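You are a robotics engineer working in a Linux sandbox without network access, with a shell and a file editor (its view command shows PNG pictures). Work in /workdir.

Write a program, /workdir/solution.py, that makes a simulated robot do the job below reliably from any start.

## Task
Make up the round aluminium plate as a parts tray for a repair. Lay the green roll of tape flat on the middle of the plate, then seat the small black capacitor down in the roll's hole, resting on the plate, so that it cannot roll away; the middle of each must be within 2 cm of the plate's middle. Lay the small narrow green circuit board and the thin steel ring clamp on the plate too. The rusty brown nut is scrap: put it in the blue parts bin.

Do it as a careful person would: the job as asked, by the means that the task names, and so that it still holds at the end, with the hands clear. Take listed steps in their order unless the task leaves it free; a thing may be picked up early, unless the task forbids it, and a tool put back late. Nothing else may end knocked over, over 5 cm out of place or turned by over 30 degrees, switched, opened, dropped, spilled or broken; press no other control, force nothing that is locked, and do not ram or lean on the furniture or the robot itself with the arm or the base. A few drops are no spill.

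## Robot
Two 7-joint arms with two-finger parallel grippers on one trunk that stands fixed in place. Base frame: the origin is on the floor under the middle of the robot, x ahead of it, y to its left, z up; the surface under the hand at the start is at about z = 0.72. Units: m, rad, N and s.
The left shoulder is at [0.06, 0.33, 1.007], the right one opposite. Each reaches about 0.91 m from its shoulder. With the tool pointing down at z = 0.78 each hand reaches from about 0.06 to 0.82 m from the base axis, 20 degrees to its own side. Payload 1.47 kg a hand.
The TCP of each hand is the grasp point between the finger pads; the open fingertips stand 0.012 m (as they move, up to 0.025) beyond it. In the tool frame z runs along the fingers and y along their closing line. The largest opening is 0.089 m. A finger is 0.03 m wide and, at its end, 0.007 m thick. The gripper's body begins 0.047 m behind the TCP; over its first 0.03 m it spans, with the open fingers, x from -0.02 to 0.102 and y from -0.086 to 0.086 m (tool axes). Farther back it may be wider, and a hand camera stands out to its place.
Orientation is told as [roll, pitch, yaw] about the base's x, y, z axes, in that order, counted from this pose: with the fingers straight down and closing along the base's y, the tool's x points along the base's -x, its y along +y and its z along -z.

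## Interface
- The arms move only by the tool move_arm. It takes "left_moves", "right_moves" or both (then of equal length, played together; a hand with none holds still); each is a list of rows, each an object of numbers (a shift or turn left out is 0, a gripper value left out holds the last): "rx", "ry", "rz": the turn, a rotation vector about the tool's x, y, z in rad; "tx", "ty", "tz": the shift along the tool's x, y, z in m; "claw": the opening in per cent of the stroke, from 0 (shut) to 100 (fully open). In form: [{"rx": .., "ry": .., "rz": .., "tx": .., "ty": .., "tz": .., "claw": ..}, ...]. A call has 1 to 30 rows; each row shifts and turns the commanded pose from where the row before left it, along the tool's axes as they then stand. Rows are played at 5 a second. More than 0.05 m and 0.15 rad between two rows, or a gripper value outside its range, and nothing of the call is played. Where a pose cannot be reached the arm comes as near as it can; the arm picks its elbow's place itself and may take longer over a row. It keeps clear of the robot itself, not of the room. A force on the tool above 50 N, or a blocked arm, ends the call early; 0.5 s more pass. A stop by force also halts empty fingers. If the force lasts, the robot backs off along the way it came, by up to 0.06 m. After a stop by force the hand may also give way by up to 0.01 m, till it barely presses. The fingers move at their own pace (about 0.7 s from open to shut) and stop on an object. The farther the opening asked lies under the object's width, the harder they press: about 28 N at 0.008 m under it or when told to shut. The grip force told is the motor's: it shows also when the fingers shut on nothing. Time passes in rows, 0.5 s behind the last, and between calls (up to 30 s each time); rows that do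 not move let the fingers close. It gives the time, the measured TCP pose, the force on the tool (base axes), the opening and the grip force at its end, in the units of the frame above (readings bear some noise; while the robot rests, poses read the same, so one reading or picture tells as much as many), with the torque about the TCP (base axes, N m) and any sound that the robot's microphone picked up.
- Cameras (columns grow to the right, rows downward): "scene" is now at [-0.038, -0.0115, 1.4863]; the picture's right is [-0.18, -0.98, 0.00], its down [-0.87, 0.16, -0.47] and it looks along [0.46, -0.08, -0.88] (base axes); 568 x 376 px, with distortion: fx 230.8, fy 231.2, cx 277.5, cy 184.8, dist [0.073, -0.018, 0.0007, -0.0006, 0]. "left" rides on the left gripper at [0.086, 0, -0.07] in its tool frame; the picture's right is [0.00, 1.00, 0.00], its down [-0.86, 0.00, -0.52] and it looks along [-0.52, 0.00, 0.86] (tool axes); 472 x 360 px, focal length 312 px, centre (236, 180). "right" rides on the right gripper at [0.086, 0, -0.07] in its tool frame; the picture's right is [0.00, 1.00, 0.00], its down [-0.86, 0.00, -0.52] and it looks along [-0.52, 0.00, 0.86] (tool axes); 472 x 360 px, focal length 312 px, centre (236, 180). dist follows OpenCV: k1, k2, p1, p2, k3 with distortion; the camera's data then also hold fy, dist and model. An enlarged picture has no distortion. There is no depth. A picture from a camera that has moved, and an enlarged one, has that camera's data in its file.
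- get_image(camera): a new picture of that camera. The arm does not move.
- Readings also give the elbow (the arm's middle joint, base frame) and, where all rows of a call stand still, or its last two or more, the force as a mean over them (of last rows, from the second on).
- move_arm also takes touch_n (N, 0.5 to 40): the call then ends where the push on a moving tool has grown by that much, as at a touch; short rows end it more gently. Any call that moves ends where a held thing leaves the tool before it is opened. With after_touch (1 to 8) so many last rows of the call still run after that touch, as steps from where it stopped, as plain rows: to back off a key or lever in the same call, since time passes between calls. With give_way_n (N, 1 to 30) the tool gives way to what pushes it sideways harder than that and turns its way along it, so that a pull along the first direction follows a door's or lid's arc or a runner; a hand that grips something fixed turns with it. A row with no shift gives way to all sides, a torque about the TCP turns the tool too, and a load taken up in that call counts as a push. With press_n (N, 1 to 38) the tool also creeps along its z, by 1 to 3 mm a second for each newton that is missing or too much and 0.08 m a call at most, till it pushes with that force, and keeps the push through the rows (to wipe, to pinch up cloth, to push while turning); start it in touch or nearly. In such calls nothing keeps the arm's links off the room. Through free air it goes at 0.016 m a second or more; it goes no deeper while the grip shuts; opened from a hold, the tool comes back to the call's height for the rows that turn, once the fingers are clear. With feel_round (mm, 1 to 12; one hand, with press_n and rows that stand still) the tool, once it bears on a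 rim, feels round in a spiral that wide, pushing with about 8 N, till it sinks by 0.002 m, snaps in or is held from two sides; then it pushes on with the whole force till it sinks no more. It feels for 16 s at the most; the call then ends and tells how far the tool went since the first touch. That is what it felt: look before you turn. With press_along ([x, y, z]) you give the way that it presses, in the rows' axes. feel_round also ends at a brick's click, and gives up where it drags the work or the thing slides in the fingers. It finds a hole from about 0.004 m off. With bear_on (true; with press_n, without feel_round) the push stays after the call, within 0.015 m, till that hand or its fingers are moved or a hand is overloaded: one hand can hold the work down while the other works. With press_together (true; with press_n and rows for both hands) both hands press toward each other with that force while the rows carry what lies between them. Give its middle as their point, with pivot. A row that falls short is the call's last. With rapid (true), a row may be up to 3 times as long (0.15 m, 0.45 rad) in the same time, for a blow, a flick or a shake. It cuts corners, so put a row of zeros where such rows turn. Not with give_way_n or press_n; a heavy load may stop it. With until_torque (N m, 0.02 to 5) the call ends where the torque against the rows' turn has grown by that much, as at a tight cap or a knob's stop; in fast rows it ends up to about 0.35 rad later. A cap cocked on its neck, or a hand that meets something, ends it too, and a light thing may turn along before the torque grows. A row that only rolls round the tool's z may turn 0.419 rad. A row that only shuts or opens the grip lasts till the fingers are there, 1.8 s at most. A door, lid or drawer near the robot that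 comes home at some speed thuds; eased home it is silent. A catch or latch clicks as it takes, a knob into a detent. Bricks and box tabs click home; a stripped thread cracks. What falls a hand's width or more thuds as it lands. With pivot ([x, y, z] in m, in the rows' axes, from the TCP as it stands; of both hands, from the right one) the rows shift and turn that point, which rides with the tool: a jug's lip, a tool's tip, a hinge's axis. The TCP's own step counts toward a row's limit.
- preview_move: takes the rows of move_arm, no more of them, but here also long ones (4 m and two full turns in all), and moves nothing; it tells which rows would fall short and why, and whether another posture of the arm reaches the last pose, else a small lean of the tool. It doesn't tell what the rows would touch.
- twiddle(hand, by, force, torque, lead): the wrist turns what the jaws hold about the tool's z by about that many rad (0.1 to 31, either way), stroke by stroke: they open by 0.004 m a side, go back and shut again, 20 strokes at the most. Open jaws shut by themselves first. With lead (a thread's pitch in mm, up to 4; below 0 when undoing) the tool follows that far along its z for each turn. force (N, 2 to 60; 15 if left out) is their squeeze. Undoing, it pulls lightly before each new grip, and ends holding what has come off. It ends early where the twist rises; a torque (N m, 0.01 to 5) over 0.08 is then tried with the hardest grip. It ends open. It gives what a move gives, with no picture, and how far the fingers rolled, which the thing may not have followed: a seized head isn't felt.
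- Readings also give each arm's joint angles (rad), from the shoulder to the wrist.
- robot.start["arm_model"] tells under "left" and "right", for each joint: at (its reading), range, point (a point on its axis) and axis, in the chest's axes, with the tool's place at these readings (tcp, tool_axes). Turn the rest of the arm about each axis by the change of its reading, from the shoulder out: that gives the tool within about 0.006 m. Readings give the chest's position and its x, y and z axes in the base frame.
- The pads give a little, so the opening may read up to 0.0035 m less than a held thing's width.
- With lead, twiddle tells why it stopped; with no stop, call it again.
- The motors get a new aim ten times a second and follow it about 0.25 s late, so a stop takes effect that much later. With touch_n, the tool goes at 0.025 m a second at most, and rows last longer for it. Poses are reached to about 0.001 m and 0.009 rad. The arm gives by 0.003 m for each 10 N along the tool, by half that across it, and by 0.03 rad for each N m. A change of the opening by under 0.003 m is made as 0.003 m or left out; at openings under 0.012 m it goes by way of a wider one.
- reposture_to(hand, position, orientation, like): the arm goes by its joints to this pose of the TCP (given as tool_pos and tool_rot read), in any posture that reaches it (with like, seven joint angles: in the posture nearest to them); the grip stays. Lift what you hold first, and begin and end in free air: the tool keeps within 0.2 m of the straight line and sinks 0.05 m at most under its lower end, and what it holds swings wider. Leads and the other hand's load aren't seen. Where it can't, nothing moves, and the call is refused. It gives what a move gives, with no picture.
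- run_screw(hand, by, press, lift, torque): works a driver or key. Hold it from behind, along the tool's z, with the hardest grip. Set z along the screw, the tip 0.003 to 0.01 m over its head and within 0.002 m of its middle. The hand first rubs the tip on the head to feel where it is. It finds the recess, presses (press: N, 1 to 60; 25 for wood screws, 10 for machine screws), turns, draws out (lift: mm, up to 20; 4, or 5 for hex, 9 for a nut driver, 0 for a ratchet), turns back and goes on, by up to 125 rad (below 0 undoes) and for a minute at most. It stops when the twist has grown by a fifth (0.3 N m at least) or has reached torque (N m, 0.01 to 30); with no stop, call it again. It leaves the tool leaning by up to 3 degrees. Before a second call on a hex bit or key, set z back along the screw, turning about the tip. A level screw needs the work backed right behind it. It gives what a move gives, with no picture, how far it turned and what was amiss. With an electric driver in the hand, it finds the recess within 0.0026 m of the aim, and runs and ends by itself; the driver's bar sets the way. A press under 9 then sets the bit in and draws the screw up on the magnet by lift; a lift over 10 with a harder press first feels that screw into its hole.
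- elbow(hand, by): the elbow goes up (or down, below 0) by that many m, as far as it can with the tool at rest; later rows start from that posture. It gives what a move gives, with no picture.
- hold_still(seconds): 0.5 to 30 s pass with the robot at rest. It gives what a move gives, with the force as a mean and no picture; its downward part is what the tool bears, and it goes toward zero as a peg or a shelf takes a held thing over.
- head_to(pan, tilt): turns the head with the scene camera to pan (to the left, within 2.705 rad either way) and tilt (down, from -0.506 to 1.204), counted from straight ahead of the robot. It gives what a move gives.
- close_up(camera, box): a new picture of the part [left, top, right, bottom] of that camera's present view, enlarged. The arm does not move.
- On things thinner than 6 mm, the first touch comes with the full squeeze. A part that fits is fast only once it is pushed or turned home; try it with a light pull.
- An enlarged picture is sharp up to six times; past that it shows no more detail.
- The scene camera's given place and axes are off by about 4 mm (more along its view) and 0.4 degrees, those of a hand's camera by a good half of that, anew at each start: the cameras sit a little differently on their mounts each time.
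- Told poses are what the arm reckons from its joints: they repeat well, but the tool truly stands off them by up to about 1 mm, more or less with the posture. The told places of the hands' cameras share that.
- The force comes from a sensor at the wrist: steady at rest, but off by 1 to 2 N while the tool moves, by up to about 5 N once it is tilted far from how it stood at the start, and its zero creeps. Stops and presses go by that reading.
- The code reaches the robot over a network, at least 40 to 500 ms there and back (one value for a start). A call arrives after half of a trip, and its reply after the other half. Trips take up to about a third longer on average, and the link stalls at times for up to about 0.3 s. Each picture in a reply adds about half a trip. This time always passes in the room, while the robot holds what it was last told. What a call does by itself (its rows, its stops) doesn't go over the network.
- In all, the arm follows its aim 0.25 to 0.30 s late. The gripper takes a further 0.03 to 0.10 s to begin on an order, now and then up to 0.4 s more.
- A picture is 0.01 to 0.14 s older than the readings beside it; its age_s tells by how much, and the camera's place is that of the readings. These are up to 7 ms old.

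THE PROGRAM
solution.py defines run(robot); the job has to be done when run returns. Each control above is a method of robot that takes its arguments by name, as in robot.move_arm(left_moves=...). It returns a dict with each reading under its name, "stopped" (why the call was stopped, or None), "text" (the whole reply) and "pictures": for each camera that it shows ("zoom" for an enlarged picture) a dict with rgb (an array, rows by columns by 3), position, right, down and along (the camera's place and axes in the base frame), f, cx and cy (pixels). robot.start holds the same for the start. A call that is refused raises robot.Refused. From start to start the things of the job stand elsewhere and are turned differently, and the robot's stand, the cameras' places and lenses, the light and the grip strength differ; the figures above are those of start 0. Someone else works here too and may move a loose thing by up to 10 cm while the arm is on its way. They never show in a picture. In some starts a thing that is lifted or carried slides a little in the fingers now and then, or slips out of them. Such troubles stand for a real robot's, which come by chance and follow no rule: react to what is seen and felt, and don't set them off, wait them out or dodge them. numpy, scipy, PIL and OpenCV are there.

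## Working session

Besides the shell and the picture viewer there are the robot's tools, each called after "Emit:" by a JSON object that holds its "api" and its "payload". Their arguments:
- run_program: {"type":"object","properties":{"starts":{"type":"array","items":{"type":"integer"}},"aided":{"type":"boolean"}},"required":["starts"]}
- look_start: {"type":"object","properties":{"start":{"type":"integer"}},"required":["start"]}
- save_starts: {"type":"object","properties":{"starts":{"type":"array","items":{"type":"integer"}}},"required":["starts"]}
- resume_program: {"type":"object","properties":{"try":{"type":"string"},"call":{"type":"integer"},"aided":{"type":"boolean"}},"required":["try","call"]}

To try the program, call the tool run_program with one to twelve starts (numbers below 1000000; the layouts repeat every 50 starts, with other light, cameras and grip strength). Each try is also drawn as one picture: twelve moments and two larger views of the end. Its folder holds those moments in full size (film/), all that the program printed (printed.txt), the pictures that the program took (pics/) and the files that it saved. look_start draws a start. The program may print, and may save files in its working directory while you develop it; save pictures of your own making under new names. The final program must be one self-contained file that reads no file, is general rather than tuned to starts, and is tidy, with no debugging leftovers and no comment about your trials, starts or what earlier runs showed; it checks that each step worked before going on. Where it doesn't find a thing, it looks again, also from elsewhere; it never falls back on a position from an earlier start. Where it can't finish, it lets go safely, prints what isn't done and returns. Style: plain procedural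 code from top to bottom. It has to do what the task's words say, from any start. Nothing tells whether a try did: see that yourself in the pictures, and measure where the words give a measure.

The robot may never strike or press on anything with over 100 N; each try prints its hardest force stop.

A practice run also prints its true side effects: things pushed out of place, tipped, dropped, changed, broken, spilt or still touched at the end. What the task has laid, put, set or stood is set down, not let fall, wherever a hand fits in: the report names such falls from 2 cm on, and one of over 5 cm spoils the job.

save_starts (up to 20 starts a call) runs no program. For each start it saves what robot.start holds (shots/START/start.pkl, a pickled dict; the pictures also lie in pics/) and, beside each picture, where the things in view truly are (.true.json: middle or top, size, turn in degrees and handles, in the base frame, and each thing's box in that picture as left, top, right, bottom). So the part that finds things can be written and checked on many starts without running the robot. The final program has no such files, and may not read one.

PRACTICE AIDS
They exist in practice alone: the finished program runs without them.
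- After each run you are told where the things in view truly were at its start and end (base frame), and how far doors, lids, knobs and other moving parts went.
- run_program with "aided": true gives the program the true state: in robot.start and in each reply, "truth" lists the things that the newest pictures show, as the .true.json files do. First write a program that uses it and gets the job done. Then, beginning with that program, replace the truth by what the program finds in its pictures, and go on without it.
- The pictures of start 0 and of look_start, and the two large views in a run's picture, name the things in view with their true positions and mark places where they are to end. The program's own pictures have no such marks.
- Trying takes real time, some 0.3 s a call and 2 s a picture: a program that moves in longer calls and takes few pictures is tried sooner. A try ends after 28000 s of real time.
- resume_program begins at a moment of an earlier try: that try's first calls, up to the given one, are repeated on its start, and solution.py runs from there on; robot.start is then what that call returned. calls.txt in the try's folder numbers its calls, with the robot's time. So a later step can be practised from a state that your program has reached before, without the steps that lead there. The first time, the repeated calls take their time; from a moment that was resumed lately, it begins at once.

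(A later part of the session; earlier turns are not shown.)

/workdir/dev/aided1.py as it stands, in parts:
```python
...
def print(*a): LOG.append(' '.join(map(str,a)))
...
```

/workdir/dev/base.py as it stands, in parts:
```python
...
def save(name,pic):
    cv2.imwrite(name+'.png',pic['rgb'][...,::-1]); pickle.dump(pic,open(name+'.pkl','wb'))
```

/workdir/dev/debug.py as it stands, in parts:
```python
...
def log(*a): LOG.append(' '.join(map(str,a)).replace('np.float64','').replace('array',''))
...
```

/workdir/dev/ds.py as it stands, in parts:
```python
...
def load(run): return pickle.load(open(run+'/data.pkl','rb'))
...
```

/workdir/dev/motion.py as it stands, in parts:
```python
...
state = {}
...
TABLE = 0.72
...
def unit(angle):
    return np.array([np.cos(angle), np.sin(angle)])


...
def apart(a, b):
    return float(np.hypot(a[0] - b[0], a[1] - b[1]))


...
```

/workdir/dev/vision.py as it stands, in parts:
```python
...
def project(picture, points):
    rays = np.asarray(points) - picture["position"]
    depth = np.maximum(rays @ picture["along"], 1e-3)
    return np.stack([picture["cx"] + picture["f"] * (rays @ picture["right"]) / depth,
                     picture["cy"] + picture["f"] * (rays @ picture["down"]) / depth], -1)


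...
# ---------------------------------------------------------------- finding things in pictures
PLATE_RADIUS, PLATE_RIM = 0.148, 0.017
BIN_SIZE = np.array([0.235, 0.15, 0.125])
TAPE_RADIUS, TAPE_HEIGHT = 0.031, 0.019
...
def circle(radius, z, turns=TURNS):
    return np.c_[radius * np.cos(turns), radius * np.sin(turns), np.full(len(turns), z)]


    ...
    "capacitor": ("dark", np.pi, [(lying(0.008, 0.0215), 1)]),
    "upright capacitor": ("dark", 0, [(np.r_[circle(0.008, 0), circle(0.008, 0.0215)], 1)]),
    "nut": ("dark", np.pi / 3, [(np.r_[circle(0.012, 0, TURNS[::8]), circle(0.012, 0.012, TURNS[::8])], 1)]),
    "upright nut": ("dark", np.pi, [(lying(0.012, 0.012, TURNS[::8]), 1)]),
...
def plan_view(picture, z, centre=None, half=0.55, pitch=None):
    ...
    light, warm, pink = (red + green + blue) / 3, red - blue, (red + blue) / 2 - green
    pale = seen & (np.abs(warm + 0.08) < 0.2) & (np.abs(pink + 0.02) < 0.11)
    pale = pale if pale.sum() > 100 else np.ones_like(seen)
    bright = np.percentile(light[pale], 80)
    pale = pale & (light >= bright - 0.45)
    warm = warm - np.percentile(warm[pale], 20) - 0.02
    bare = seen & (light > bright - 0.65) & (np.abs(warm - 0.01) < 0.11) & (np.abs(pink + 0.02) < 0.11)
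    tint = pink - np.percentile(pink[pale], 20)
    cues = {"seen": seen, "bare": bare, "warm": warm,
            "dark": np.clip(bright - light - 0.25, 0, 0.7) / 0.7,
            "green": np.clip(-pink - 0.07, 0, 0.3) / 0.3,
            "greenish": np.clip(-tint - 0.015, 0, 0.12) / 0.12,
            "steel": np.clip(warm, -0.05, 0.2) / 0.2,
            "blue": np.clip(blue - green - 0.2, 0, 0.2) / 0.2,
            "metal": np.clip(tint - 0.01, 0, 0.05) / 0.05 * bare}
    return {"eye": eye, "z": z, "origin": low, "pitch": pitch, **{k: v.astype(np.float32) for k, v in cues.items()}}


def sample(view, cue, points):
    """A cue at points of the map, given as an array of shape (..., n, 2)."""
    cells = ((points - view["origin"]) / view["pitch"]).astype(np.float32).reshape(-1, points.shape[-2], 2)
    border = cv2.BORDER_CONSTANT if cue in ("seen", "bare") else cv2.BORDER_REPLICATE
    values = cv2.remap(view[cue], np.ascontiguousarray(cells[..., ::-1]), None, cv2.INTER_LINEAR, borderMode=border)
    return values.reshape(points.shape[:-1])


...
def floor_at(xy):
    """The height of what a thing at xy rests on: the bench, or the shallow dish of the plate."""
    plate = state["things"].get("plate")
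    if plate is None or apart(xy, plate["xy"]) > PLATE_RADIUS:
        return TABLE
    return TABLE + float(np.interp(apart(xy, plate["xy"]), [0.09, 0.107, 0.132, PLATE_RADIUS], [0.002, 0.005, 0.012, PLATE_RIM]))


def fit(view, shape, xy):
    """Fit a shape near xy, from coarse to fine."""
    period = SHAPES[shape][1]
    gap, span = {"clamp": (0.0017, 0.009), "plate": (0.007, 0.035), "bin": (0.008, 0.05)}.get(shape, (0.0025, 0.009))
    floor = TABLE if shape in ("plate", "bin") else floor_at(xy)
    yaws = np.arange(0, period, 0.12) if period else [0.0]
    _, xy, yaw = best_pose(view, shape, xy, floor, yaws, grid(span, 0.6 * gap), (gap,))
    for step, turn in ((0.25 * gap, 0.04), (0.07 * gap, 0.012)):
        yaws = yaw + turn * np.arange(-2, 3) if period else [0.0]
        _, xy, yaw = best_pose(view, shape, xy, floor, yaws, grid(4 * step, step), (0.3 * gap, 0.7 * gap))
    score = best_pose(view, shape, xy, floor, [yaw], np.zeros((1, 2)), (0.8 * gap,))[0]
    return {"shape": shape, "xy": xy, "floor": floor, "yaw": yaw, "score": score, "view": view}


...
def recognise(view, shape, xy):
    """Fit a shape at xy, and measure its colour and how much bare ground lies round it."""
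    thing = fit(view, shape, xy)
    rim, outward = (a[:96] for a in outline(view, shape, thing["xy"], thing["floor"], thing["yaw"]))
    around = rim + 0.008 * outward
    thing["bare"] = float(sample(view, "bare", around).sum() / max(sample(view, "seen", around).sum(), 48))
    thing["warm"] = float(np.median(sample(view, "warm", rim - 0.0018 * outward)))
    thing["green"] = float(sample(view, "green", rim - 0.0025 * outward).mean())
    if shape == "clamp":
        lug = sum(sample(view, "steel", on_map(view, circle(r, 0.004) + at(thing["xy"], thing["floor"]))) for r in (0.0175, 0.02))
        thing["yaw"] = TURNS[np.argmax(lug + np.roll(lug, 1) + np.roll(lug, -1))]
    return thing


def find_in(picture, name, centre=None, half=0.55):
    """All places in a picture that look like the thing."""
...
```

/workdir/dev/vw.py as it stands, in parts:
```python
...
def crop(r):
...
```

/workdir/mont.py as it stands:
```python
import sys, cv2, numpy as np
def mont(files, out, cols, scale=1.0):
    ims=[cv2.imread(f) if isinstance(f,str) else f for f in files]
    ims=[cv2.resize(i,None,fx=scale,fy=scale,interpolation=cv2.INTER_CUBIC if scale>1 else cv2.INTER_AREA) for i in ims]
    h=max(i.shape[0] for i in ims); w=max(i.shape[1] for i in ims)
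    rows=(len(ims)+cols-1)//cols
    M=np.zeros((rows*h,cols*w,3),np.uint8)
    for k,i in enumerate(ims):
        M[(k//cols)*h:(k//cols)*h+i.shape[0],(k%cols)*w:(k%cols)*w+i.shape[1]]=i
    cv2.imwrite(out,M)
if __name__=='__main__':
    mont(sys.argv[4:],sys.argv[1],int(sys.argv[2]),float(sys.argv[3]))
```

```bash
cd /workdir && for s in 4 5 9 14 18; do echo "=== $s"; awk '/##/{f=1} f' runs/012_start$s/log.txt | cut -c1-170 | head -26; done
```

```text
=== 4
  ## dropped capacitor [0.42632383 0.01743461]
  !! LOST capacitor [0.426  0.0174 0.7848] None
    (truth: capacitor moved [0.498, 0.19, 0.728] -> [0.426, 0.017, 0.749] tilt 2)
  search plate
survey {'plate': (([ 0.409, -0.007]), 0.93, 'e5.2')}
    hole black 0.00
  plate e1.6 {'tape': (0.83, 0.002, 'e1.1')} ['tape']
capacitor try 2 t=92
    hover capacitor 0.42 e9.7 ('left', 'yaw 0.78 lean 0.00 cost 1.41 open 0.036 w 0.022')
    again capacitor 0.45 moved 7.1 mm 0.03 e16.6
  search capacitor
    hover capacitor 0.43 e9.0 ('left', 'yaw 0.76 lean 0.00 cost 1.92 open 0.036 w 0.022')
    again capacitor 0.46 moved 7.1 mm 0.07 e16.1
  search capacitor
    hover capacitor 0.43 e8.6 ('left', 'yaw 0.75 lean 0.00 cost 2.57 open 0.036 w 0.022')
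    again capacitor 0.46 moved 7.4 mm 0.06 e16.0
  search capacitor
    hover capacitor 0.42 e9.5 ('left', 'yaw 0.76 lean 0.00 cost 2.88 open 0.036 w 0.022')
    again capacitor 0.45 moved 8.1 mm 0.01 e16.5
  search capacitor
    hole black 0.00
  plate e1.8 {'tape': (0.83, 0.002, 'e0.8')} ['tape']
capacitor try 3 t=143
    hover capacitor 0.42 e9.0 ('left', 'yaw 0.75 lean 0.00 cost 3.53 open 0.036 w 0.022')
    again capacitor 0.46 moved 6.9 mm 0.06 e15.8
  search capacitor
=== 5
  ## dropped capacitor [0.3617326  0.05541362]
  !! LOST capacitor [0.3609 0.0551 0.7842] None
    (truth: capacitor moved [0.418, 0.331, 0.728] -> [0.345, -0.044, 0.73] tilt 58)
    hole black 0.00
  plate e1.4 {'tape': (0.96, 0.002, 'e1.5')} ['tape']
capacitor try 2 t=104
  search capacitor
  search capacitor
survey {}
    hole black 0.00
  plate e2.0 {'tape': (0.97, 0.002, 'e1.5')} ['tape']
capacitor try 3 t=166
  search capacitor
survey {}
capacitor try 7 t=204
  search capacitor
survey {}
board try 1 t=241
    hover board 1.00 e0.7 ('left', 'yaw 2.59 lean 0.00 cost 0.30 open 0.034 w 0.020')
    again board 1.00 moved 0.6 mm 0.00 e0.9
  floor 0.7204666666666667 0.72 [0.41, 0.97, -0.072, 1.227, 0.075, 0.944, -0.222]
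  width 0.02 23.1 ahead -0.0004
    (truth: board moved [0.687, 0.091, 0.723] -> [0.371, -0.019, 0.756] tilt 1)
  lower board touch 0.6 mm 0.02
    (truth: tape moved [0.335, -0.08, 0.731] -> [0.332, -0.085, 0.731] tilt 0)
    (truth: capacitor moved [0.345, -0.044, 0.73] -> [0.342, -0.048, 0.73] tilt 54)
=== 9
  ## dropped nut [0.37653116 0.03888234]
  !! LOST nut [0.3762 0.0386 0.7806] None
    (truth: nut moved [0.376, 0.187, 0.726] -> [0.376, 0.039, 0.728] tilt 0)
  bin e1.8 area mm2 0
nut try 3 t=212
    hover nut 0.53 e1.8 ('right', 'yaw -1.76 lean 0.00 cost 0.42 open 0.035 w 0.021')
    not seen nut
    hover nut 0.48 e4.6 ('right', 'yaw -1.36 lean 0.00 cost 0.82 open 0.038 w 0.024')
    hover nut 0.52 e1.5 ('right', 'yaw -1.88 lean 0.00 cost 0.70 open 0.035 w 0.021')
    hover nut 0.48 e1.5 ('right', 'yaw -1.90 lean 0.00 cost 0.70 open 0.035 w 0.021')
    not seen nut
    hover nut 0.48 e1.9 ('right', 'yaw -1.88 lean 0.00 cost 0.70 open 0.035 w 0.021')
    not seen nut
    hover nut 0.49 e1.8 ('right', 'yaw -1.88 lean 0.00 cost 0.70 open 0.035 w 0.021')
    not seen nut
    hover nut 0.48 e1.5 ('right', 'yaw -1.88 lean 0.00 cost 0.70 open 0.035 w 0.021')
    not seen nut
    hover nut 0.49 e1.5 ('right', 'yaw -1.88 lean 0.00 cost 0.70 open 0.035 w 0.021')
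    not seen nut
nut try 4 t=250
    hover nut 0.49 e1.5 ('right', 'yaw -1.91 lean 0.00 cost 0.70 open 0.035 w 0.021')
    not seen nut
    hover nut 0.49 e1.9 ('right', 'yaw -1.90 lean 0.00 cost 0.70 open 0.035 w 0.021')
    not seen nut
    hover nut 0.48 e1.7 ('right', 'yaw -1.90 lean 0.00 cost 0.70 open 0.035 w 0.021')
    not seen nut
=== 14
  ## dropped board [ 0.39519998 -0.05138135]
  !! LOST board [ 0.396  -0.0505  0.7785] None
    (truth: board moved [0.612, -0.031, 0.723] -> [0.401, -0.055, 0.744] tilt 0)
    hole black 0.77
  plate e3.8 {'tape': (0.7, 0.003, 'e3.5'), 'board': (0.56, 0.016, 'e2.7')} ['capacitor', 'tape']
board try 2 t=133
    hover board 0.60 e13.5 ('left', 'yaw 1.64 lean 0.00 cost 2.08 open 0.086 w 0.020')
    not seen board
    hover board 0.60 e12.3 ('left', 'yaw 1.64 lean 0.00 cost 2.08 open 0.086 w 0.020')
    again board 0.42 moved 12.1 mm 0.00 e24.4
    hover board 0.61 e11.4 ('left', 'yaw 1.64 lean 0.00 cost 2.08 open 0.086 w 0.020')
    again board 0.42 moved 12.9 mm 0.01 e24.2
    hover board 0.61 e11.1 ('left', 'yaw 1.64 lean 0.00 cost 2.08 open 0.086 w 0.020')
    again board 0.42 moved 13.6 mm 0.01 e24.7
    hover board 0.61 e11.1 ('left', 'yaw 1.64 lean 0.00 cost 2.08 open 0.086 w 0.020')
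    again board 0.42 moved 13.5 mm 0.01 e24.5
    hover board 0.61 e11.0 ('left', 'yaw 1.64 lean 0.00 cost 2.08 open 0.086 w 0.020')
    again board 0.42 moved 14.0 mm 0.01 e24.9
    hover board 0.61 e10.8 ('left', 'yaw 1.64 lean 0.00 cost 2.08 open 0.086 w 0.020')
    not seen board
    hover board 0.59 e12.7 ('left', 'yaw 1.64 lean 0.00 cost 2.08 open 0.086 w 0.020')
    again board 0.42 moved 11.6 mm 0.01 e24.3
    hole black 0.78
  plate e3.8 {'tape': (0.71, 0.003, 'e3.1'), 'board': (0.57, 0.017, 'e6.2')} ['capacitor', 'tape']
board try 3 t=189
    hover board 0.55 e8.5 ('left', 'yaw 1.64 lean 0.00 cost 2.57 open 0.086 w 0.020')
=== 18
  ## dropped clamp [ 0.48959761 -0.02920263]
  !! LOST clamp [ 0.4898 -0.029   0.7777] None
    (truth: clamp moved [0.55, 0.331, 0.722] -> [0.489, -0.032, 0.743] tilt 0)
    hole black 0.53
  plate e2.0 {'tape': (0.91, 0.002, 'e2.6'), 'board': (1.0, 0.066, 'e2.6'), 'clamp': (0.63, 0.021, 'e6.6')} ['board', 'capacitor', 'tape']
clamp try 2 t=160
    hover clamp 0.50 e11.4 ('left', 'yaw 1.31 lean 0.00 cost 1.19 open 0.053 w 0.031')
    again clamp 0.46 moved 6.1 mm 0.00 e17.2
    hover clamp 0.46 e9.9 ('left', 'yaw 1.31 lean 0.00 cost 1.27 open 0.053 w 0.031')
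    again clamp 0.46 moved 8.1 mm 0.00 e17.6
    hover clamp 0.47 e10.8 ('left', 'yaw 1.31 lean 0.00 cost 1.18 open 0.053 w 0.031')
    again clamp 0.46 moved 7.6 mm 0.00 e18.0
    hover clamp 0.50 e10.5 ('left', 'yaw 1.31 lean 0.00 cost 1.23 open 0.053 w 0.031')
    again clamp 0.46 moved 7.4 mm 0.00 e17.5
    hover clamp 0.51 e10.7 ('left', 'yaw 1.31 lean 0.00 cost 1.19 open 0.053 w 0.031')
    again clamp 0.46 moved 7.3 mm 0.00 e17.5
    hover clamp 0.48 e10.7 ('left', 'yaw 1.31 lean 0.00 cost 1.18 open 0.053 w 0.031')
    again clamp 0.48 moved 7.3 mm 0.00 e17.5
    hover clamp 0.50 e10.1 ('left', 'yaw 1.31 lean 0.00 cost 1.25 open 0.053 w 0.031')
    again clamp 0.45 moved 8.1 mm 0.00 e17.4
    hover clamp 0.47 e9.8 ('left', 'yaw 1.31 lean 0.00 cost 1.26 open 0.053 w 0.031')
    again clamp 0.46 moved 8.9 mm 0.00 e18.2
    hole black 0.53
  plate e2.3 {'tape': (0.91, 0.002, 'e2.4'), 'board': (1.0, 0.067, 'e2.4'), 'clamp': (0.64, 0.021, 'e6.8')} ['board', 'capacitor', 'tape']
clamp try 3 t=204
    hover clamp 0.50 e11.7 ('left', 'yaw 1.31 lean 0.00 cost 1.10 open 0.053 w 0.031')
```

```bash
cd /workdir && grep -c "left the tool" runs/0*/calls.txt 2>/dev/null | grep -v ":0" | head -30; grep -h "LOST" runs/0{09,10,11}*/log.txt | cut -c1-120; cat > dev/crops.py <<'EOF'
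import sys,pickle,numpy as np,cv2
from PIL import Image,ImageDraw
exec(open('/workdir/dev/motion.py').read()); exec(open('/workdir/dev/vision.py').read())
# usage: out name run:i,j,k ...
tiles=[]
for a in sys.argv[3:]:
    run,idx=a.split(':'); D=pickle.load(open('/workdir/runs/'+run+'/data.pkl','rb'))
    for i in map(int,idx.split(',')):
        d=D[i]; p=d['pic']; c=np.array(d['truth'][sys.argv[2]]['centre'])
        uv=project(p,c); h=p['f']*0.055/np.linalg.norm(c-p['position'])
        im=Image.fromarray(p['rgb']).crop((uv[0]-h,uv[1]-h,uv[0]+h,uv[1]+h)).resize((250,250),Image.BICUBIC)
        ImageDraw.Draw(im).text((3,3),'%s %d'%(run[-7:],i),fill=(255,0,0)); tiles.append(im)
n=min(5,len(tiles)); M=Image.new('RGB',(250*n,250*((len(tiles)+n-1)//n)))
for k,t in enumerate(tiles): M.paste(t,(250*(k%n),250*(k//n)))
M.save('/workdir/v/'+sys.argv[1]+'.png')
EOF
python3 - <<'EOF'
import pickle
for s in (1,2,4,5,9,14,18):
    D=pickle.load(open('/workdir/runs/012_start%d/data.pkl'%s,'rb')); L=open('/workdir/runs/012_start%d/log.txt'%s).read().splitlines()
    k=[i for i,l in enumerate(L) if '##' in l][0]
    print(s,[(i,d['camera'][0],[n for n,_ in d['found']]) for i,d in enumerate(D) if d['at']>k][:9])
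EOF
```

```text
  !! LOST nut [0.4093 0.175  0.779 ] stopped in row 5 (right hand): the held thing left the tool; the commanded pose is 
  !! LOST capacitor [0.5043 0.2687 0.7851] stopped in row 5 (left hand): the held thing left the tool; the commanded pos
  !! LOST tape [0.4593 0.0302 0.7766] stopped in row 1 (left hand): the held thing left the tool; the commanded pose is 
  !! LOST board [0.4681 0.0493 0.7792] stopped in row 10 (left hand): the held thing left the tool; the commanded pose i
  !! LOST board [0.408  0.0499 0.7538] stopped in row 14 (left hand): the held thing left the tool; the commanded pose i
  !! LOST nut [0.7166 0.2235 0.7796] stopped in row 5 (left hand): the held thing left the tool; the commanded pose is n
1 [(19, 'l', ['plate']), (20, 'l', ['tape', 'board', 'clamp']), (21, 'l', ['capacitor']), (22, 'l', ['capacitor']), (23, 'l', ['capacitor']), (24, 'l', ['capacitor']), (25, 'l', ['capacitor']), (26, 'l', ['capacitor']), (27, 'l', ['capacitor'])]
2 [(19, 'l', ['plate']), (20, 'l', ['tape', 'board', 'clamp']), (21, 'l', ['capacitor']), (22, 'l', ['capacitor']), (23, 'l', ['capacitor']), (24, 'l', ['capacitor']), (25, 'l', ['plate']), (26, 'l', ['tape', 'board', 'clamp']), (27, 'l', ['capacitor'])]
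4 [(19, 'l', ['plate']), (20, 'l', ['plate']), (21, 's', []), (22, 's', ['plate']), (23, 's', []), (24, 's', []), (25, 's', []), (26, 's', []), (27, 's', [])]
5 [(19, 'l', ['plate']), (20, 'l', ['tape', 'board', 'clamp']), (21, 'l', ['capacitor']), (22, 'l', ['capacitor']), (23, 'l', ['capacitor']), (24, 'l', ['capacitor']), (25, 's', []), (26, 's', ['capacitor']), (27, 's', ['capacitor'])]
9 [(37, 'r', ['bin']), (38, 'r', ['nut']), (39, 'r', ['nut']), (40, 'r', ['nut']), (41, 'r', ['nut']), (42, 'r', ['nut']), (43, 'r', ['nut']), (44, 'r', ['nut']), (45, 'r', ['nut'])]
14 [(25, 'l', ['plate']), (26, 'l', ['tape', 'board', 'clamp']), (27, 'l', ['board']), (28, 'l', ['board']), (29, 'l', ['board']), (30, 'l', ['board']), (31, 'l', ['board']), (32, 'l', ['board']), (33, 'l', ['board'])]
18 [(29, 'l', ['plate']), (30, 'l', ['tape', 'board', 'clamp']), (31, 'l', ['clamp']), (32, 'l', ['clamp']), (33, 'l', ['clamp']), (34, 'l', ['clamp']), (35, 'l', ['clamp']), (36, 'l', ['clamp']), (37, 'l', ['clamp'])]
```

```bash
cd /workdir && python3 dev/crops.py c capacitor 012_start1:20,21,22,24,25 012_start2:20,21,22,27,28 012_start5:19,20,21,22,23 && python3 dev/crops.py n nut 012_start9:38,39,40,41,42 && python3 dev/crops.py d capacitor 012_start4:19,20,31,32,33 && python3 mont.py v/a.png 1 1 v/c.png v/n.png v/d.png; python3 - <<'EOF'
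from PIL import Image
a=[Image.open('/workdir/v/%s.png'%n) for n in 'cnd']
M=Image.new('RGB',(1250,sum(i.height for i in a))); y=0
for i in a: M.paste(i,(0,y)); y+=i.height
M.save('/workdir/v/a.png')
EOF
```

```text
(no output)
```

View /workdir/v/a.png

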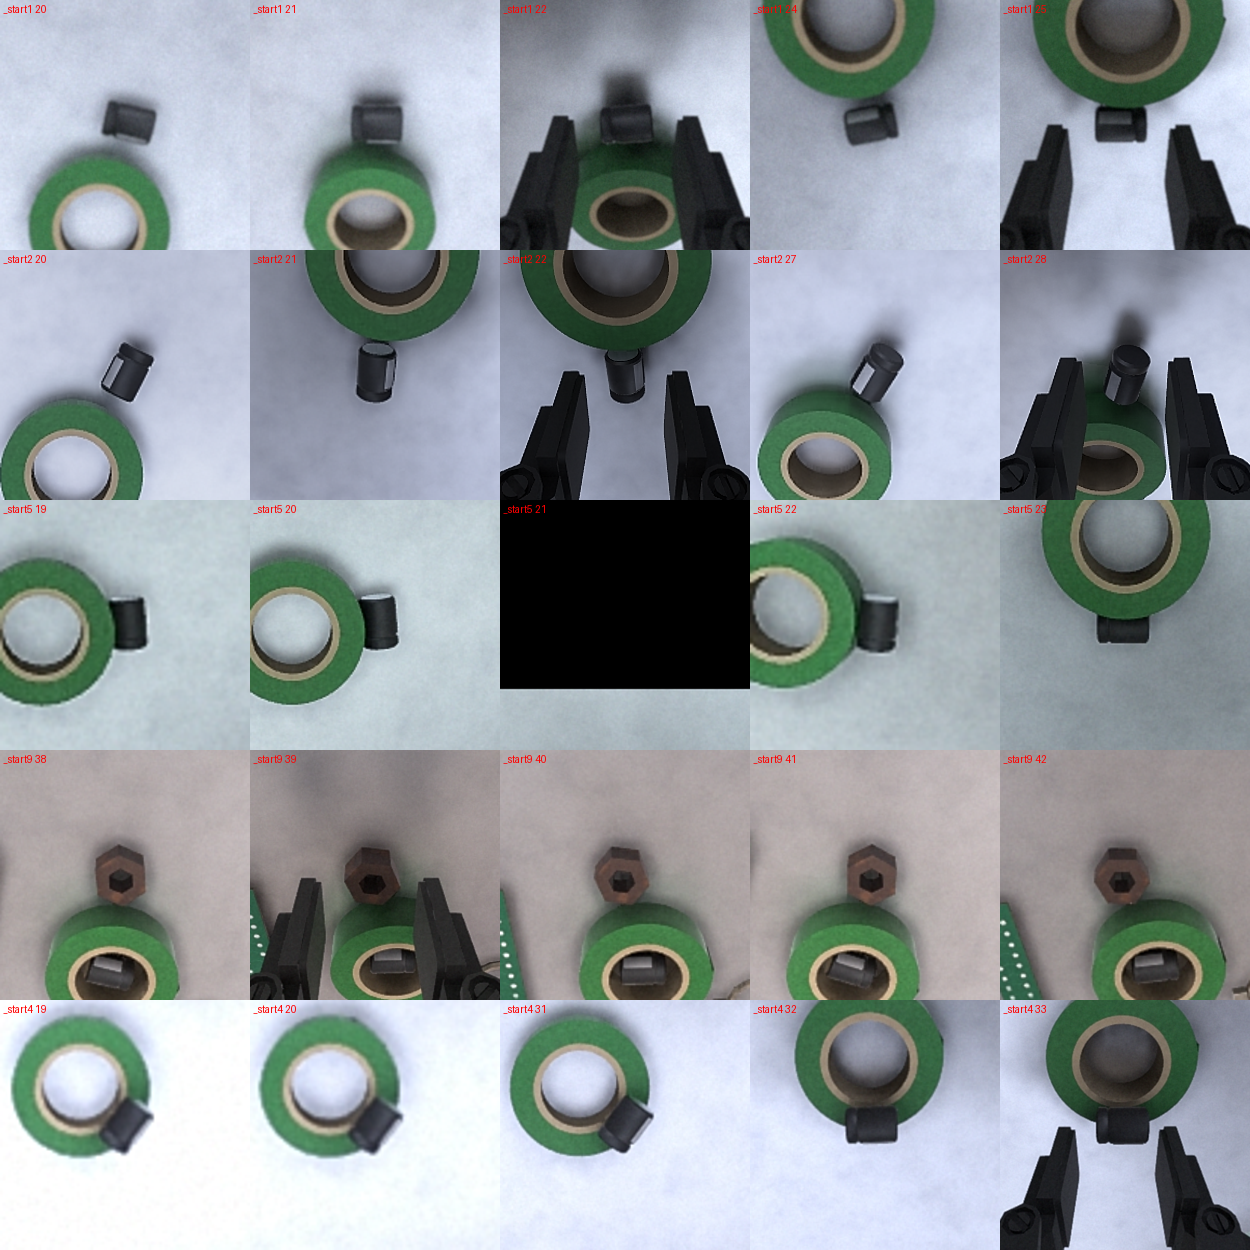

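```bash
cd /workdir && cp -r dev old/dev_012 && cat > dev/ev2.py <<'EOF'
"""python3 dev/ev2.py 'glob' names... : re-run find_in on logged pictures"""
import sys,pickle,glob,numpy as np
from multiprocessing import Pool
exec(open('/workdir/dev/motion.py').read()); exec(open('/workdir/dev/vision.py').read())
cv2.setNumThreads(1)
ALL=[]
def note(n,p,f): ALL[:]=f
def one(run):
    D=pickle.load(open(run+'/data.pkl','rb')); rows=[]; last=[]
    for i,d in enumerate(D):
        for n in {n for n,_ in d['found']}&set(sys.argv[2:]):
            t=d['truth'].get(n)
            if not t: continue
            p=dict(d['pic'],clear=d['pic']['clear'].astype(np.float32)); c=np.array(t['centre'])
            key=(n,p['position'].round(2).tolist(),p['along'].round(1).tolist(),round(p['f']),c.round(3).tolist(),round(p['cx']))
            if key in last: continue
            last.append(key)
            state['things']={'plate':{'xy':d['plate']}} if d['plate'] is not None else {}
            tp=np.array(d['truth']['tape']['centre'][:2]) 
            if n!='tape': state['things']['tape']={'xy':tp,'floor':floor_at(tp)}
            uv=project(p,c); h,w=p['rgb'].shape[:2]; vis=15<uv[0]<w-15 and 15<uv[1]<h-15 and p['clear'][int(uv[1]),int(uv[0])]>0
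            dist=np.linalg.norm(c-p['position'])
            ok=find_in(p,n,*((None,0.55) if d['camera']=='scene' or dist>0.3 else (c[:2],0.2 if dist>.17 else .07)))
            ids={id(f) for f in ok}
            rows.append(dict(run=run.split('/')[-1],i=i,name=n,cam=d['camera'],vis=vis,dist=dist,near=apart(c,tp)<0.065 and n!='tape',t=t,
                cands=[dict({k:v for k,v in f.items() if k!='view'},ok=id(f) in ids,e=1000*apart(f['xy']-(0.0033*-unit(f['yaw']) if n=='clamp' else 0),c)) for f in ALL]))
    return rows
runs=[r for r in sorted(glob.glob('/workdir/runs/'+sys.argv[1]+'*'))]
with Pool(2) as P: rows=sum(P.map(one,runs,1),[])
pickle.dump(rows,open('/tmp/rows2.pkl','wb'))
EOF
cat > dev/rep2.py <<'EOF'
import pickle,sys,numpy as np
rows=pickle.load(open('/tmp/rows2.pkl','rb'))
fm=lambda f:'%s e%.1f s%.2f b%.2f w%.2f g%.2f z%.3f %s'%(f['shape'][:4],f['e'],f['score'],f['bare'],f['warm'],f['green'],f['floor'],'' if f['ok'] else 'REJ')
key=lambda f:f['score']+.3*f['bare']+.02*(' ' not in f['shape'])
for n in sorted({r['name'] for r in rows}):
    for kind,sel in (('scene',lambda r:r['cam']=='scene'),('high',lambda r:r['cam']!='scene' and r['dist']>.27),('hover',lambda r:r['cam']!='scene' and .17<r['dist']<=.27),('low',lambda r:r['cam']!='scene' and r['dist']<=.17)):
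        R=[r for r in rows if r['name']==n and sel(r)]
        tp=[max([f for f in r['cands'] if f['e']<25],key=lambda f:f['ok']+key(f),default=None) for r in R if r['vis'] and not r['near']]
        good=[f for f in tp if f and f['ok']]
        if good: print(n,kind,'n',len(tp),'ok',len(good),'score',np.percentile([f['score'] for f in good],[0,10,50]).round(2),'e',np.percentile([f['e'] for f in good],[50,90,100]).round(1),'odd shape',sum(' ' in f['shape'] for f in good))
        fp=sorted([(f['score'],r['run'],r['i'],f['xy'].round(2),fm(f)) for r in R for f in r['cands'] if f['ok'] and f['e']>40],key=lambda x:-x[0])
        if fp: print('    FP',len(fp),*['\n       %s %d %s %s'%x[1:] for x in fp[:3]])
        for r in R:
            if r['vis'] and (r['near'] or kind!='scene'):
                f=max([f for f in r['cands'] if f['e']<30],key=lambda f:f['ok']+key(f),default=None)
                if (r['near'] and '-v' in sys.argv) or not f or not f['ok'] or f['e']>(4 if kind!='scene' else 20): print('   ','near' if r['near'] else '    ',r['run'],r['i'],'z',r['t']['centre'][2],f and fm(f))
EOF
time python3 dev/ev2.py '01[012]_' capacitor nut && python3 dev/rep2.py
```

```text
capacitor scene n 104 ok 102 score [0.42 0.54 0.68] e [ 5.7 11.8 15.9] odd shape 8
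    FP 3 
       010_start15 5 [0.18 0.53] capa e281.4 s0.49 b0.51 w0.06 g0.01 z0.720  
       010_start15 5 [0.18 0.52] upri e279.1 s0.46 b0.51 w0.08 g0.00 z0.720  
       011_start75 5 [0.16 0.3 ] capa e395.1 s0.44 b0.53 w-0.02 g0.00 z0.720 
    near 012_start5 26 z 0.73 capa e14.4 s0.54 b0.70 w-0.06 g0.49 z0.722 REJ
    near 012_start5 27 z 0.73 upri e9.6 s0.51 b0.63 w-0.05 g0.21 z0.722 REJ
capacitor high n 1 ok 1 score [0.87 0.87 0.87] e [0.7 0.7 0.7] odd shape 0
    FP 2 
       012_start20 22 [0.08 0.46] capa e304.0 s0.46 b0.57 w-0.02 g0.00 z0.720  
       012_start20 22 [0.08 0.46] upri e302.0 s0.46 b0.59 w-0.02 g0.00 z0.720 
    near 012_start4 145 z 0.749 upri e7.6 s0.58 b0.71 w-0.03 g0.05 z0.722 
    near 012_start5 24 z 0.73 capa e1.4 s0.66 b0.71 w-0.05 g0.24 z0.722 REJ
    near 012_start5 36 z 0.73 capa e2.2 s0.33 b0.62 w-0.02 g0.00 z0.722 REJ
    near 012_start5 38 z 0.73 capa e1.7 s0.70 b0.71 w-0.06 g0.26 z0.722 REJ
    near 012_start5 68 z 0.73 capa e2.1 s0.31 b0.63 w-0.02 g0.00 z0.722 REJ
capacitor hover n 52 ok 51 score [0.47 0.63 0.73] e [1.3 2.5 4.2] odd shape 1
         010_start12 16 z 0.728 capa e4.2 s0.58 b0.87 w0.00 g0.00 z0.720 
    near 012_start1 21 z 0.73 capa e4.8 s0.52 b0.72 w-0.03 g0.00 z0.722 
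    near 012_start1 23 z 0.73 capa e4.4 s0.50 b0.72 w-0.03 g0.00 z0.722 
    near 012_start1 40 z 0.73 capa e4.9 s0.49 b0.72 w-0.03 g0.00 z0.722 
    near 012_start1 58 z 0.73 capa e4.7 s0.51 b0.72 w-0.03 g0.00 z0.722 
    near 012_start1 88 z 0.73 capa e4.5 s0.52 b0.72 w-0.03 g0.00 z0.722 
    near 012_start1 94 z 0.73 capa e4.5 s0.50 b0.72 w-0.03 g0.00 z0.722 
    near 012_start1 96 z 0.73 capa e4.8 s0.49 b0.72 w-0.03 g0.00 z0.722 
    near 012_start2 27 z 0.73 upri e9.6 s0.49 b0.85 w-0.03 g0.00 z0.722 
    near 012_start2 29 z 0.73 upri e7.3 s0.52 b0.80 w-0.03 g0.00 z0.722 
    near 012_start2 49 z 0.73 upri e8.8 s0.50 b0.80 w-0.03 g0.00 z0.722 
    near 012_start2 80 z 0.73 upri e9.6 s0.48 b0.85 w-0.03 g0.00 z0.722 
         012_start20 21 z 0.728 None
    near 012_start4 32 z 0.749 capa e9.7 s0.42 b0.61 w-0.02 g0.00 z0.722 
    near 012_start4 34 z 0.749 capa e7.4 s0.40 b0.57 w-0.02 g0.00 z0.722 REJ
    near 012_start4 36 z 0.749 capa e9.0 s0.42 b0.61 w-0.04 g0.00 z0.722 
    near 012_start4 38 z 0.749 capa e8.1 s0.40 b0.58 w-0.02 g0.00 z0.722 REJ
    near 012_start4 40 z 0.749 capa e8.6 s0.43 b0.60 w-0.02 g0.00 z0.722 
    near 012_start4 56 z 0.749 capa e8.0 s0.47 b0.57 w-0.02 g0.00 z0.722 
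    near 012_start4 58 z 0.749 capa e7.7 s0.40 b0.58 w-0.02 g0.00 z0.722 REJ
    near 012_start4 60 z 0.749 capa e9.2 s0.43 b0.60 w-0.02 g0.00 z0.722 
    near 012_start4 91 z 0.749 capa e8.7 s0.40 b0.60 w-0.01 g0.00 z0.722 REJ
    near 012_start4 98 z 0.749 capa e10.4 s0.37 b0.59 w-0.02 g0.02 z0.722 REJ
    near 012_start4 118 z 0.749 capa e8.7 s0.45 b0.54 w-0.02 g0.00 z0.722 
    near 012_start4 119 z 0.749 capa e8.4 s0.40 b0.54 w-0.02 g0.00 z0.722 REJ
    near 012_start4 121 z 0.749 capa e9.5 s0.41 b0.56 w-0.02 g0.00 z0.722 REJ
    near 012_start4 127 z 0.749 capa e11.6 s0.46 b0.60 w0.01 g0.05 z0.722 
    near 012_start4 129 z 0.749 capa e9.4 s0.43 b0.61 w-0.02 g0.00 z0.722 
    near 012_start4 131 z 0.749 capa e8.8 s0.42 b0.54 w-0.02 g0.00 z0.722 REJ
    near 012_start4 143 z 0.749 capa e9.5 s0.47 b0.54 w-0.02 g0.00 z0.722 
    near 012_start4 146 z 0.749 capa e9.9 s0.46 b0.55 w-0.02 g0.00 z0.722 
    near 012_start4 147 z 0.749 capa e8.0 s0.40 b0.53 w-0.02 g0.00 z0.722 REJ
    near 012_start5 23 z 0.73 capa e0.9 s0.57 b0.70 w-0.05 g0.43 z0.722 REJ
capacitor low n 42 ok 42 score [0.53 0.59 0.69] e [1.  2.  4.5] odd shape 0
    near 012_start1 22 z 0.73 capa e11.1 s0.40 b0.64 w-0.02 g0.00 z0.722 REJ
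    near 012_start1 25 z 0.73 capa e2.1 s0.74 b0.75 w-0.03 g0.17 z0.722 REJ
    near 012_start1 39 z 0.73 capa e11.4 s0.41 b0.64 w-0.00 g0.00 z0.722 REJ
    near 012_start1 52 z 0.73 capa e2.1 s0.73 b0.75 w-0.03 g0.11 z0.722 REJ
    near 012_start1 56 z 0.73 capa e10.0 s0.48 b0.65 w-0.01 g0.00 z0.722 
    near 012_start1 89 z 0.73 capa e11.1 s0.40 b0.64 w-0.02 g0.00 z0.722 REJ
    near 012_start1 99 z 0.73 capa e11.4 s0.41 b0.64 w-0.01 g0.00 z0.722 REJ
         012_start18 18 z 0.728 capa e4.5 s0.53 b0.95 w-0.02 g0.02 z0.720 
    near 012_start2 22 z 0.73 upri e3.3 s0.58 b0.80 w-0.03 g0.13 z0.722 REJ
    near 012_start2 24 z 0.73 capa e0.6 s0.62 b0.79 w-0.03 g0.13 z0.722 REJ
    near 012_start2 28 z 0.73 upri e16.3 s0.50 b0.71 w-0.02 g0.00 z0.722 
    near 012_start2 32 z 0.73 upri e13.1 s0.51 b0.73 w-0.03 g0.00 z0.722 
    near 012_start2 42 z 0.73 upri e17.8 s0.49 b0.74 w-0.02 g0.00 z0.722 
    near 012_start2 69 z 0.73 upri e3.0 s0.62 b0.80 w-0.04 g0.12 z0.722 REJ
    near 012_start2 75 z 0.73 upri e2.8 s0.63 b0.81 w-0.03 g0.13 z0.722 REJ
    near 012_start2 77 z 0.73 upri e2.7 s0.63 b0.81 w-0.04 g0.14 z0.722 REJ
    near 012_start2 90 z 0.73 upri e3.6 s0.69 b0.81 w-0.03 g0.14 z0.722 REJ
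    near 012_start2 92 z 0.73 upri e3.6 s0.66 b0.81 w-0.03 g0.16 z0.722 REJ
         012_start20 30 z 0.728 capa e4.5 s0.62 b1.00 w-0.02 g0.00 z0.720 
    near 012_start4 33 z 0.749 capa e16.2 s0.46 b0.59 w-0.01 g0.00 z0.722 
    near 012_start4 41 z 0.749 capa e15.9 s0.46 b0.66 w-0.01 g0.00 z0.722 
    near 012_start4 45 z 0.749 capa e15.9 s0.46 b0.66 w-0.01 g0.00 z0.722 
    near 012_start4 57 z 0.749 capa e16.3 s0.45 b0.67 w-0.01 g0.00 z0.722 
    near 012_start4 101 z 0.749 capa e15.7 s0.45 b0.65 w-0.01 g0.00 z0.722 
    near 012_start4 128 z 0.749 capa e16.9 s0.46 b0.47 w-0.02 g0.04 z0.722 REJ
nut scene n 93 ok 91 score [0.45 0.76 0.89] e [ 6.9 13.  15.9] odd shape 1
    FP 12 
       010_start13 5 [0.19 0.51] upri e537.5 s0.55 b0.57 w0.12 g0.03 z0.720  
       010_start13 5 [0.19 0.51] upri e538.5 s0.51 b0.53 w0.13 g0.03 z0.720  
       010_start13 5 [0.19 0.5 ] upri e531.4 s0.49 b0.52 w0.13 g0.00 z0.720 
nut high n 1 ok 1 score [0.57 0.57 0.57] e [0.9 0.9 0.9] odd shape 1
nut hover n 95 ok 94 score [0.54 0.78 0.87] e [1.1 1.9 3. ] odd shape 5
    FP 1 
       011_start78 34 [0.8  0.13] upri e105.2 s0.45 b0.53 w0.49 g0.00 z0.720 
         012_start10 36 z 0.73 nut e4.5 s0.44 b0.72 w0.19 g0.00 z0.720 REJ
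nut low n 73 ok 73 score [0.67 0.77 0.83] e [1.1 3.  4.4] odd shape 8
         010_start19 34 z 0.726 upri e4.1 s0.83 b1.00 w0.24 g0.00 z0.720 
         012_start4 207 z 0.726 upri e4.4 s0.77 b0.97 w0.23 g0.00 z0.720 
         012_start9 33 z 0.726 upri e4.1 s0.80 b1.00 w0.21 g0.00 z0.720 
    near 012_start9 39 z 0.728 nut e2.0 s0.43 b0.71 w0.25 g0.00 z0.722 REJ
    near 012_start9 43 z 0.728 nut e1.5 s0.42 b0.70 w0.25 g0.00 z0.722 REJ
real	2m47.418s
user	5m21.419s
sys	0m2.481s
```

```bash
cd /workdir && python3 - <<'EOF'
p='/workdir/dev/vision.py'; s=open(p).read()
s=s.replace('''    "upright capacitor": ("dark", 0, [(np.r_[circle(0.008, 0), circle(0.008, 0.0215)], 1)]),
''','')
s=s.replace('''    cues = {"seen": seen, "bare": bare, "warm": warm,
            "dark": np.clip(bright - light - 0.25, 0, 0.7) / 0.7,
            "green": np.clip(-pink - 0.07, 0, 0.3) / 0.3,
''','''    greenness = np.clip(-pink - 0.07, 0, 0.3) / 0.3
    cues = {"seen": seen, "bare": bare, "warm": warm, "green": greenness,
            "dark": np.clip(bright - light - 0.25, 0, DR) / DR * (1 - greenness),
''')
s=s.replace('thing["green"] = float(sample(view, "green", rim - 0.0025 * outward).mean())','thing["green"] = float(np.median(sample(view, "green", rim - 0.0025 * outward)))')
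s=s.replace('''def fit(view, shape, xy):
    """Fit a shape near xy, from coarse to fine."""''','''def fit(view, shape, xy, floor):
    """Fit a shape that stands on this floor near xy, from coarse to fine."""''')
s=s.replace('''    floor = TABLE if shape in ("plate", "bin") else floor_at(xy)
''','')
s=s.replace('''    thing = fit(view, shape, xy)
''','''    thing = fit(view, shape, xy, TABLE if shape in ("plate", "bin") else floor_at(xy))
    tape = state["things"].get("tape")
    if tape and shape not in ("plate", "bin", "tape") and apart(thing["xy"], tape["xy"]) < TAPE_RADIUS + 0.006:
        # There is no room for it beside the tape, so it lies on top, and nearer to the camera than it seemed.
        nearer = (view["eye"][:2] - thing["xy"]) * TAPE_HEIGHT / (view["eye"][2] - TABLE)
        thing = fit(view, shape, thing["xy"] + nearer, tape["floor"] + TAPE_HEIGHT)
''')
s=s.replace("PLATE_RADIUS, PLATE_RIM = 0.148, 0.017","import os; DR=float(os.environ.get('DR',0.7))\nPLATE_RADIUS, PLATE_RIM = 0.148, 0.017")
open(p,'w').write(s)
EOF
for dr in 0.7 1.1; do echo DR $dr; DR=$dr python3 dev/ev2.py '01[012]_' capacitor nut && python3 dev/rep2.py; done
```

```text
DR 0.7
capacitor scene n 104 ok 101 score [0.42 0.54 0.68] e [ 5.7 11.9 15.9] odd shape 0
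    FP 25 
       010_start15 5 [0.19 0.53] capa e281.5 s0.56 b0.68 w-0.10 g0.00 z0.720  
       010_start15 5 [0.18 0.53] capa e281.4 s0.54 b0.51 w0.06 g0.00 z0.720  
       011_start78 7 [0.97 0.24] capa e500.6 s0.50 b0.79 w-0.02 g0.00 z0.720 
capacitor high n 1 ok 1 score [0.87 0.87 0.87] e [0.7 0.7 0.7] odd shape 0
    FP 5 
       012_start5 69 [0.9  0.23] capa e618.0 s0.67 b0.63 w-0.05 g0.00 z0.720  
       012_start5 37 [0.9  0.23] capa e617.1 s0.66 b0.65 w-0.06 g0.00 z0.720  
       012_start5 37 [0.9  0.23] capa e617.5 s0.66 b0.65 w-0.06 g0.00 z0.720 
capacitor hover n 52 ok 52 score [0.47 0.63 0.74] e [1.2 2.5 4.2] odd shape 0
         010_start12 16 z 0.728 capa e4.2 s0.57 b0.87 w0.00 g0.00 z0.720 
    near 012_start1 57 z 0.73 capa e4.4 s0.48 b0.71 w-0.04 g0.00 z0.722 
    near 012_start1 62 z 0.73 capa e4.6 s0.48 b0.74 w-0.03 g0.00 z0.722 
    near 012_start5 23 z 0.73 capa e6.9 s0.51 b0.72 w-0.02 g0.00 z0.722 
capacitor low n 42 ok 42 score [0.56 0.61 0.69] e [0.9 2.  4.5] odd shape 0
    near 012_start1 22 z 0.73 capa e11.1 s0.40 b0.64 w-0.02 g0.00 z0.722 REJ
    near 012_start1 39 z 0.73 capa e11.4 s0.41 b0.64 w-0.00 g0.00 z0.722 REJ
    near 012_start1 56 z 0.73 capa e10.0 s0.48 b0.65 w-0.01 g0.00 z0.722 
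    near 012_start1 89 z 0.73 capa e11.1 s0.40 b0.64 w-0.02 g0.00 z0.722 REJ
    near 012_start1 99 z 0.73 capa e11.4 s0.41 b0.64 w-0.01 g0.00 z0.722 REJ
    near 012_start2 28 z 0.73 capa e13.7 s0.45 b0.70 w-0.02 g0.00 z0.722 
    near 012_start2 42 z 0.73 capa e15.8 s0.43 b0.74 w-0.02 g0.00 z0.722 
         012_start20 30 z 0.728 capa e4.5 s0.62 b1.00 w-0.02 g0.00 z0.720 
    near 012_start4 33 z 0.749 capa e16.5 s0.50 b0.67 w-0.02 g0.00 z0.722 
    near 012_start4 57 z 0.749 capa e16.4 s0.50 b0.68 w-0.01 g0.00 z0.722 
    near 012_start4 128 z 0.749 capa e0.7 s0.57 b0.45 w-0.00 g0.00 z0.741 REJ
nut scene n 93 ok 91 score [0.46 0.76 0.89] e [ 6.9 13.  15.9] odd shape 1
    FP 13 
       011_start76 5 [0.19 0.52] upri e230.7 s0.58 b0.61 w0.10 g0.00 z0.720  
       010_start13 5 [0.19 0.5 ] upri e535.4 s0.55 b0.51 w0.13 g0.00 z0.720  
       012_start2 5 [0.21 0.5 ] upri e379.3 s0.55 b0.75 w0.11 g0.00 z0.720 
nut high n 1 ok 1 score [0.57 0.57 0.57] e [0.9 0.9 0.9] odd shape 1
nut hover n 95 ok 94 score [0.54 0.79 0.87] e [1.1 1.9 3. ] odd shape 5
    FP 1 
       011_start78 34 [0.8  0.13] upri e105.2 s0.45 b0.53 w0.49 g0.00 z0.720 
         012_start10 36 z 0.73 nut e4.5 s0.44 b0.72 w0.19 g0.00 z0.720 REJ
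nut low n 73 ok 73 score [0.67 0.77 0.83] e [1.1 3.  4.4] odd shape 8
         010_start19 34 z 0.726 upri e4.1 s0.83 b1.00 w0.24 g0.00 z0.720 
         012_start4 207 z 0.726 upri e4.4 s0.78 b0.97 w0.23 g0.00 z0.720 
         012_start9 33 z 0.726 upri e4.1 s0.80 b1.00 w0.21 g0.00 z0.720 
DR 1.1
capacitor scene n 104 ok 99 score [0.42 0.46 0.61] e [ 5.9 12.3 16.2] odd shape 0
    FP 31 
       010_start15 5 [0.18 0.53] capa e282.4 s0.53 b0.53 w-0.14 g0.00 z0.720  
       010_start15 5 [0.18 0.53] capa e281.3 s0.52 b0.51 w0.06 g0.00 z0.720  
       011_start78 7 [0.97 0.24] capa e500.3 s0.48 b0.78 w-0.02 g0.00 z0.720 
    near 012_start5 26 z 0.73 capa e8.8 s0.39 b0.77 w-0.03 g0.00 z0.741 REJ
capacitor high n 1 ok 1 score [0.65 0.65 0.65] e [0.4 0.4 0.4] odd shape 0
    FP 6 
       012_start5 37 [0.9  0.23] capa e616.8 s0.72 b0.66 w-0.06 g0.00 z0.720  
       012_start5 69 [0.9  0.23] capa e617.5 s0.71 b0.66 w-0.05 g0.00 z0.720  
       012_start5 69 [0.9  0.23] capa e617.1 s0.71 b0.66 w-0.04 g0.00 z0.720 
capacitor hover n 52 ok 52 score [0.44 0.52 0.64] e [1.3 2.4 3.6] odd shape 0
    near 012_start5 23 z 0.73 capa e6.9 s0.52 b0.72 w-0.02 g0.00 z0.722 
capacitor low n 42 ok 42 score [0.49 0.6  0.69] e [1.  1.8 2.3] odd shape 0
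    near 012_start1 22 z 0.73 capa e6.3 s0.43 b0.58 w-0.00 g0.00 z0.722 
    near 012_start1 39 z 0.73 capa e6.3 s0.43 b0.59 w-0.01 g0.00 z0.722 
    near 012_start1 56 z 0.73 capa e6.4 s0.48 b0.60 w-0.00 g0.00 z0.722 
    near 012_start1 89 z 0.73 capa e6.2 s0.42 b0.59 w-0.00 g0.00 z0.722 
    near 012_start1 99 z 0.73 capa e6.1 s0.42 b0.59 w-0.01 g0.00 z0.722 
    near 012_start2 28 z 0.73 capa e0.5 s0.53 b0.46 w-0.02 g0.00 z0.722 REJ
    near 012_start4 128 z 0.749 capa e0.5 s0.55 b0.45 w-0.00 g0.00 z0.741 REJ
nut scene n 93 ok 92 score [0.51 0.59 0.7 ] e [ 7.2 14.5 17.9] odd shape 5
    FP 1 
       010_start13 5 [0.19 0.51] upri e538.8 s0.45 b0.54 w0.12 g0.00 z0.720 
nut high n 1 ok 1 score [0.61 0.61 0.61] e [0.9 0.9 0.9] odd shape 1
nut hover n 95 ok 94 score [0.49 0.58 0.63] e [1.  1.9 3.7] odd shape 5
         010_start6 32 z 0.726 nut e0.6 s0.45 b1.00 w0.22 g0.00 z0.720 REJ
    near 012_start9 38 z 0.728 nut e1.8 s0.40 b0.77 w0.25 g0.00 z0.722 REJ
    near 012_start9 40 z 0.728 nut e1.7 s0.37 b0.74 w0.24 g0.00 z0.722 REJ
    near 012_start9 41 z 0.728 nut e1.5 s0.40 b0.79 w0.23 g0.00 z0.722 REJ
    near 012_start9 42 z 0.728 nut e1.4 s0.38 b0.76 w0.23 g0.00 z0.722 REJ
    near 012_start9 79 z 0.728 nut e1.6 s0.41 b0.79 w0.23 g0.00 z0.722 REJ
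nut low n 73 ok 73 score [0.61 0.63 0.68] e [1.  2.1 4.3] odd shape 3
         012_start4 207 z 0.726 upri e4.3 s0.62 b0.98 w0.23 g0.00 z0.720 
```

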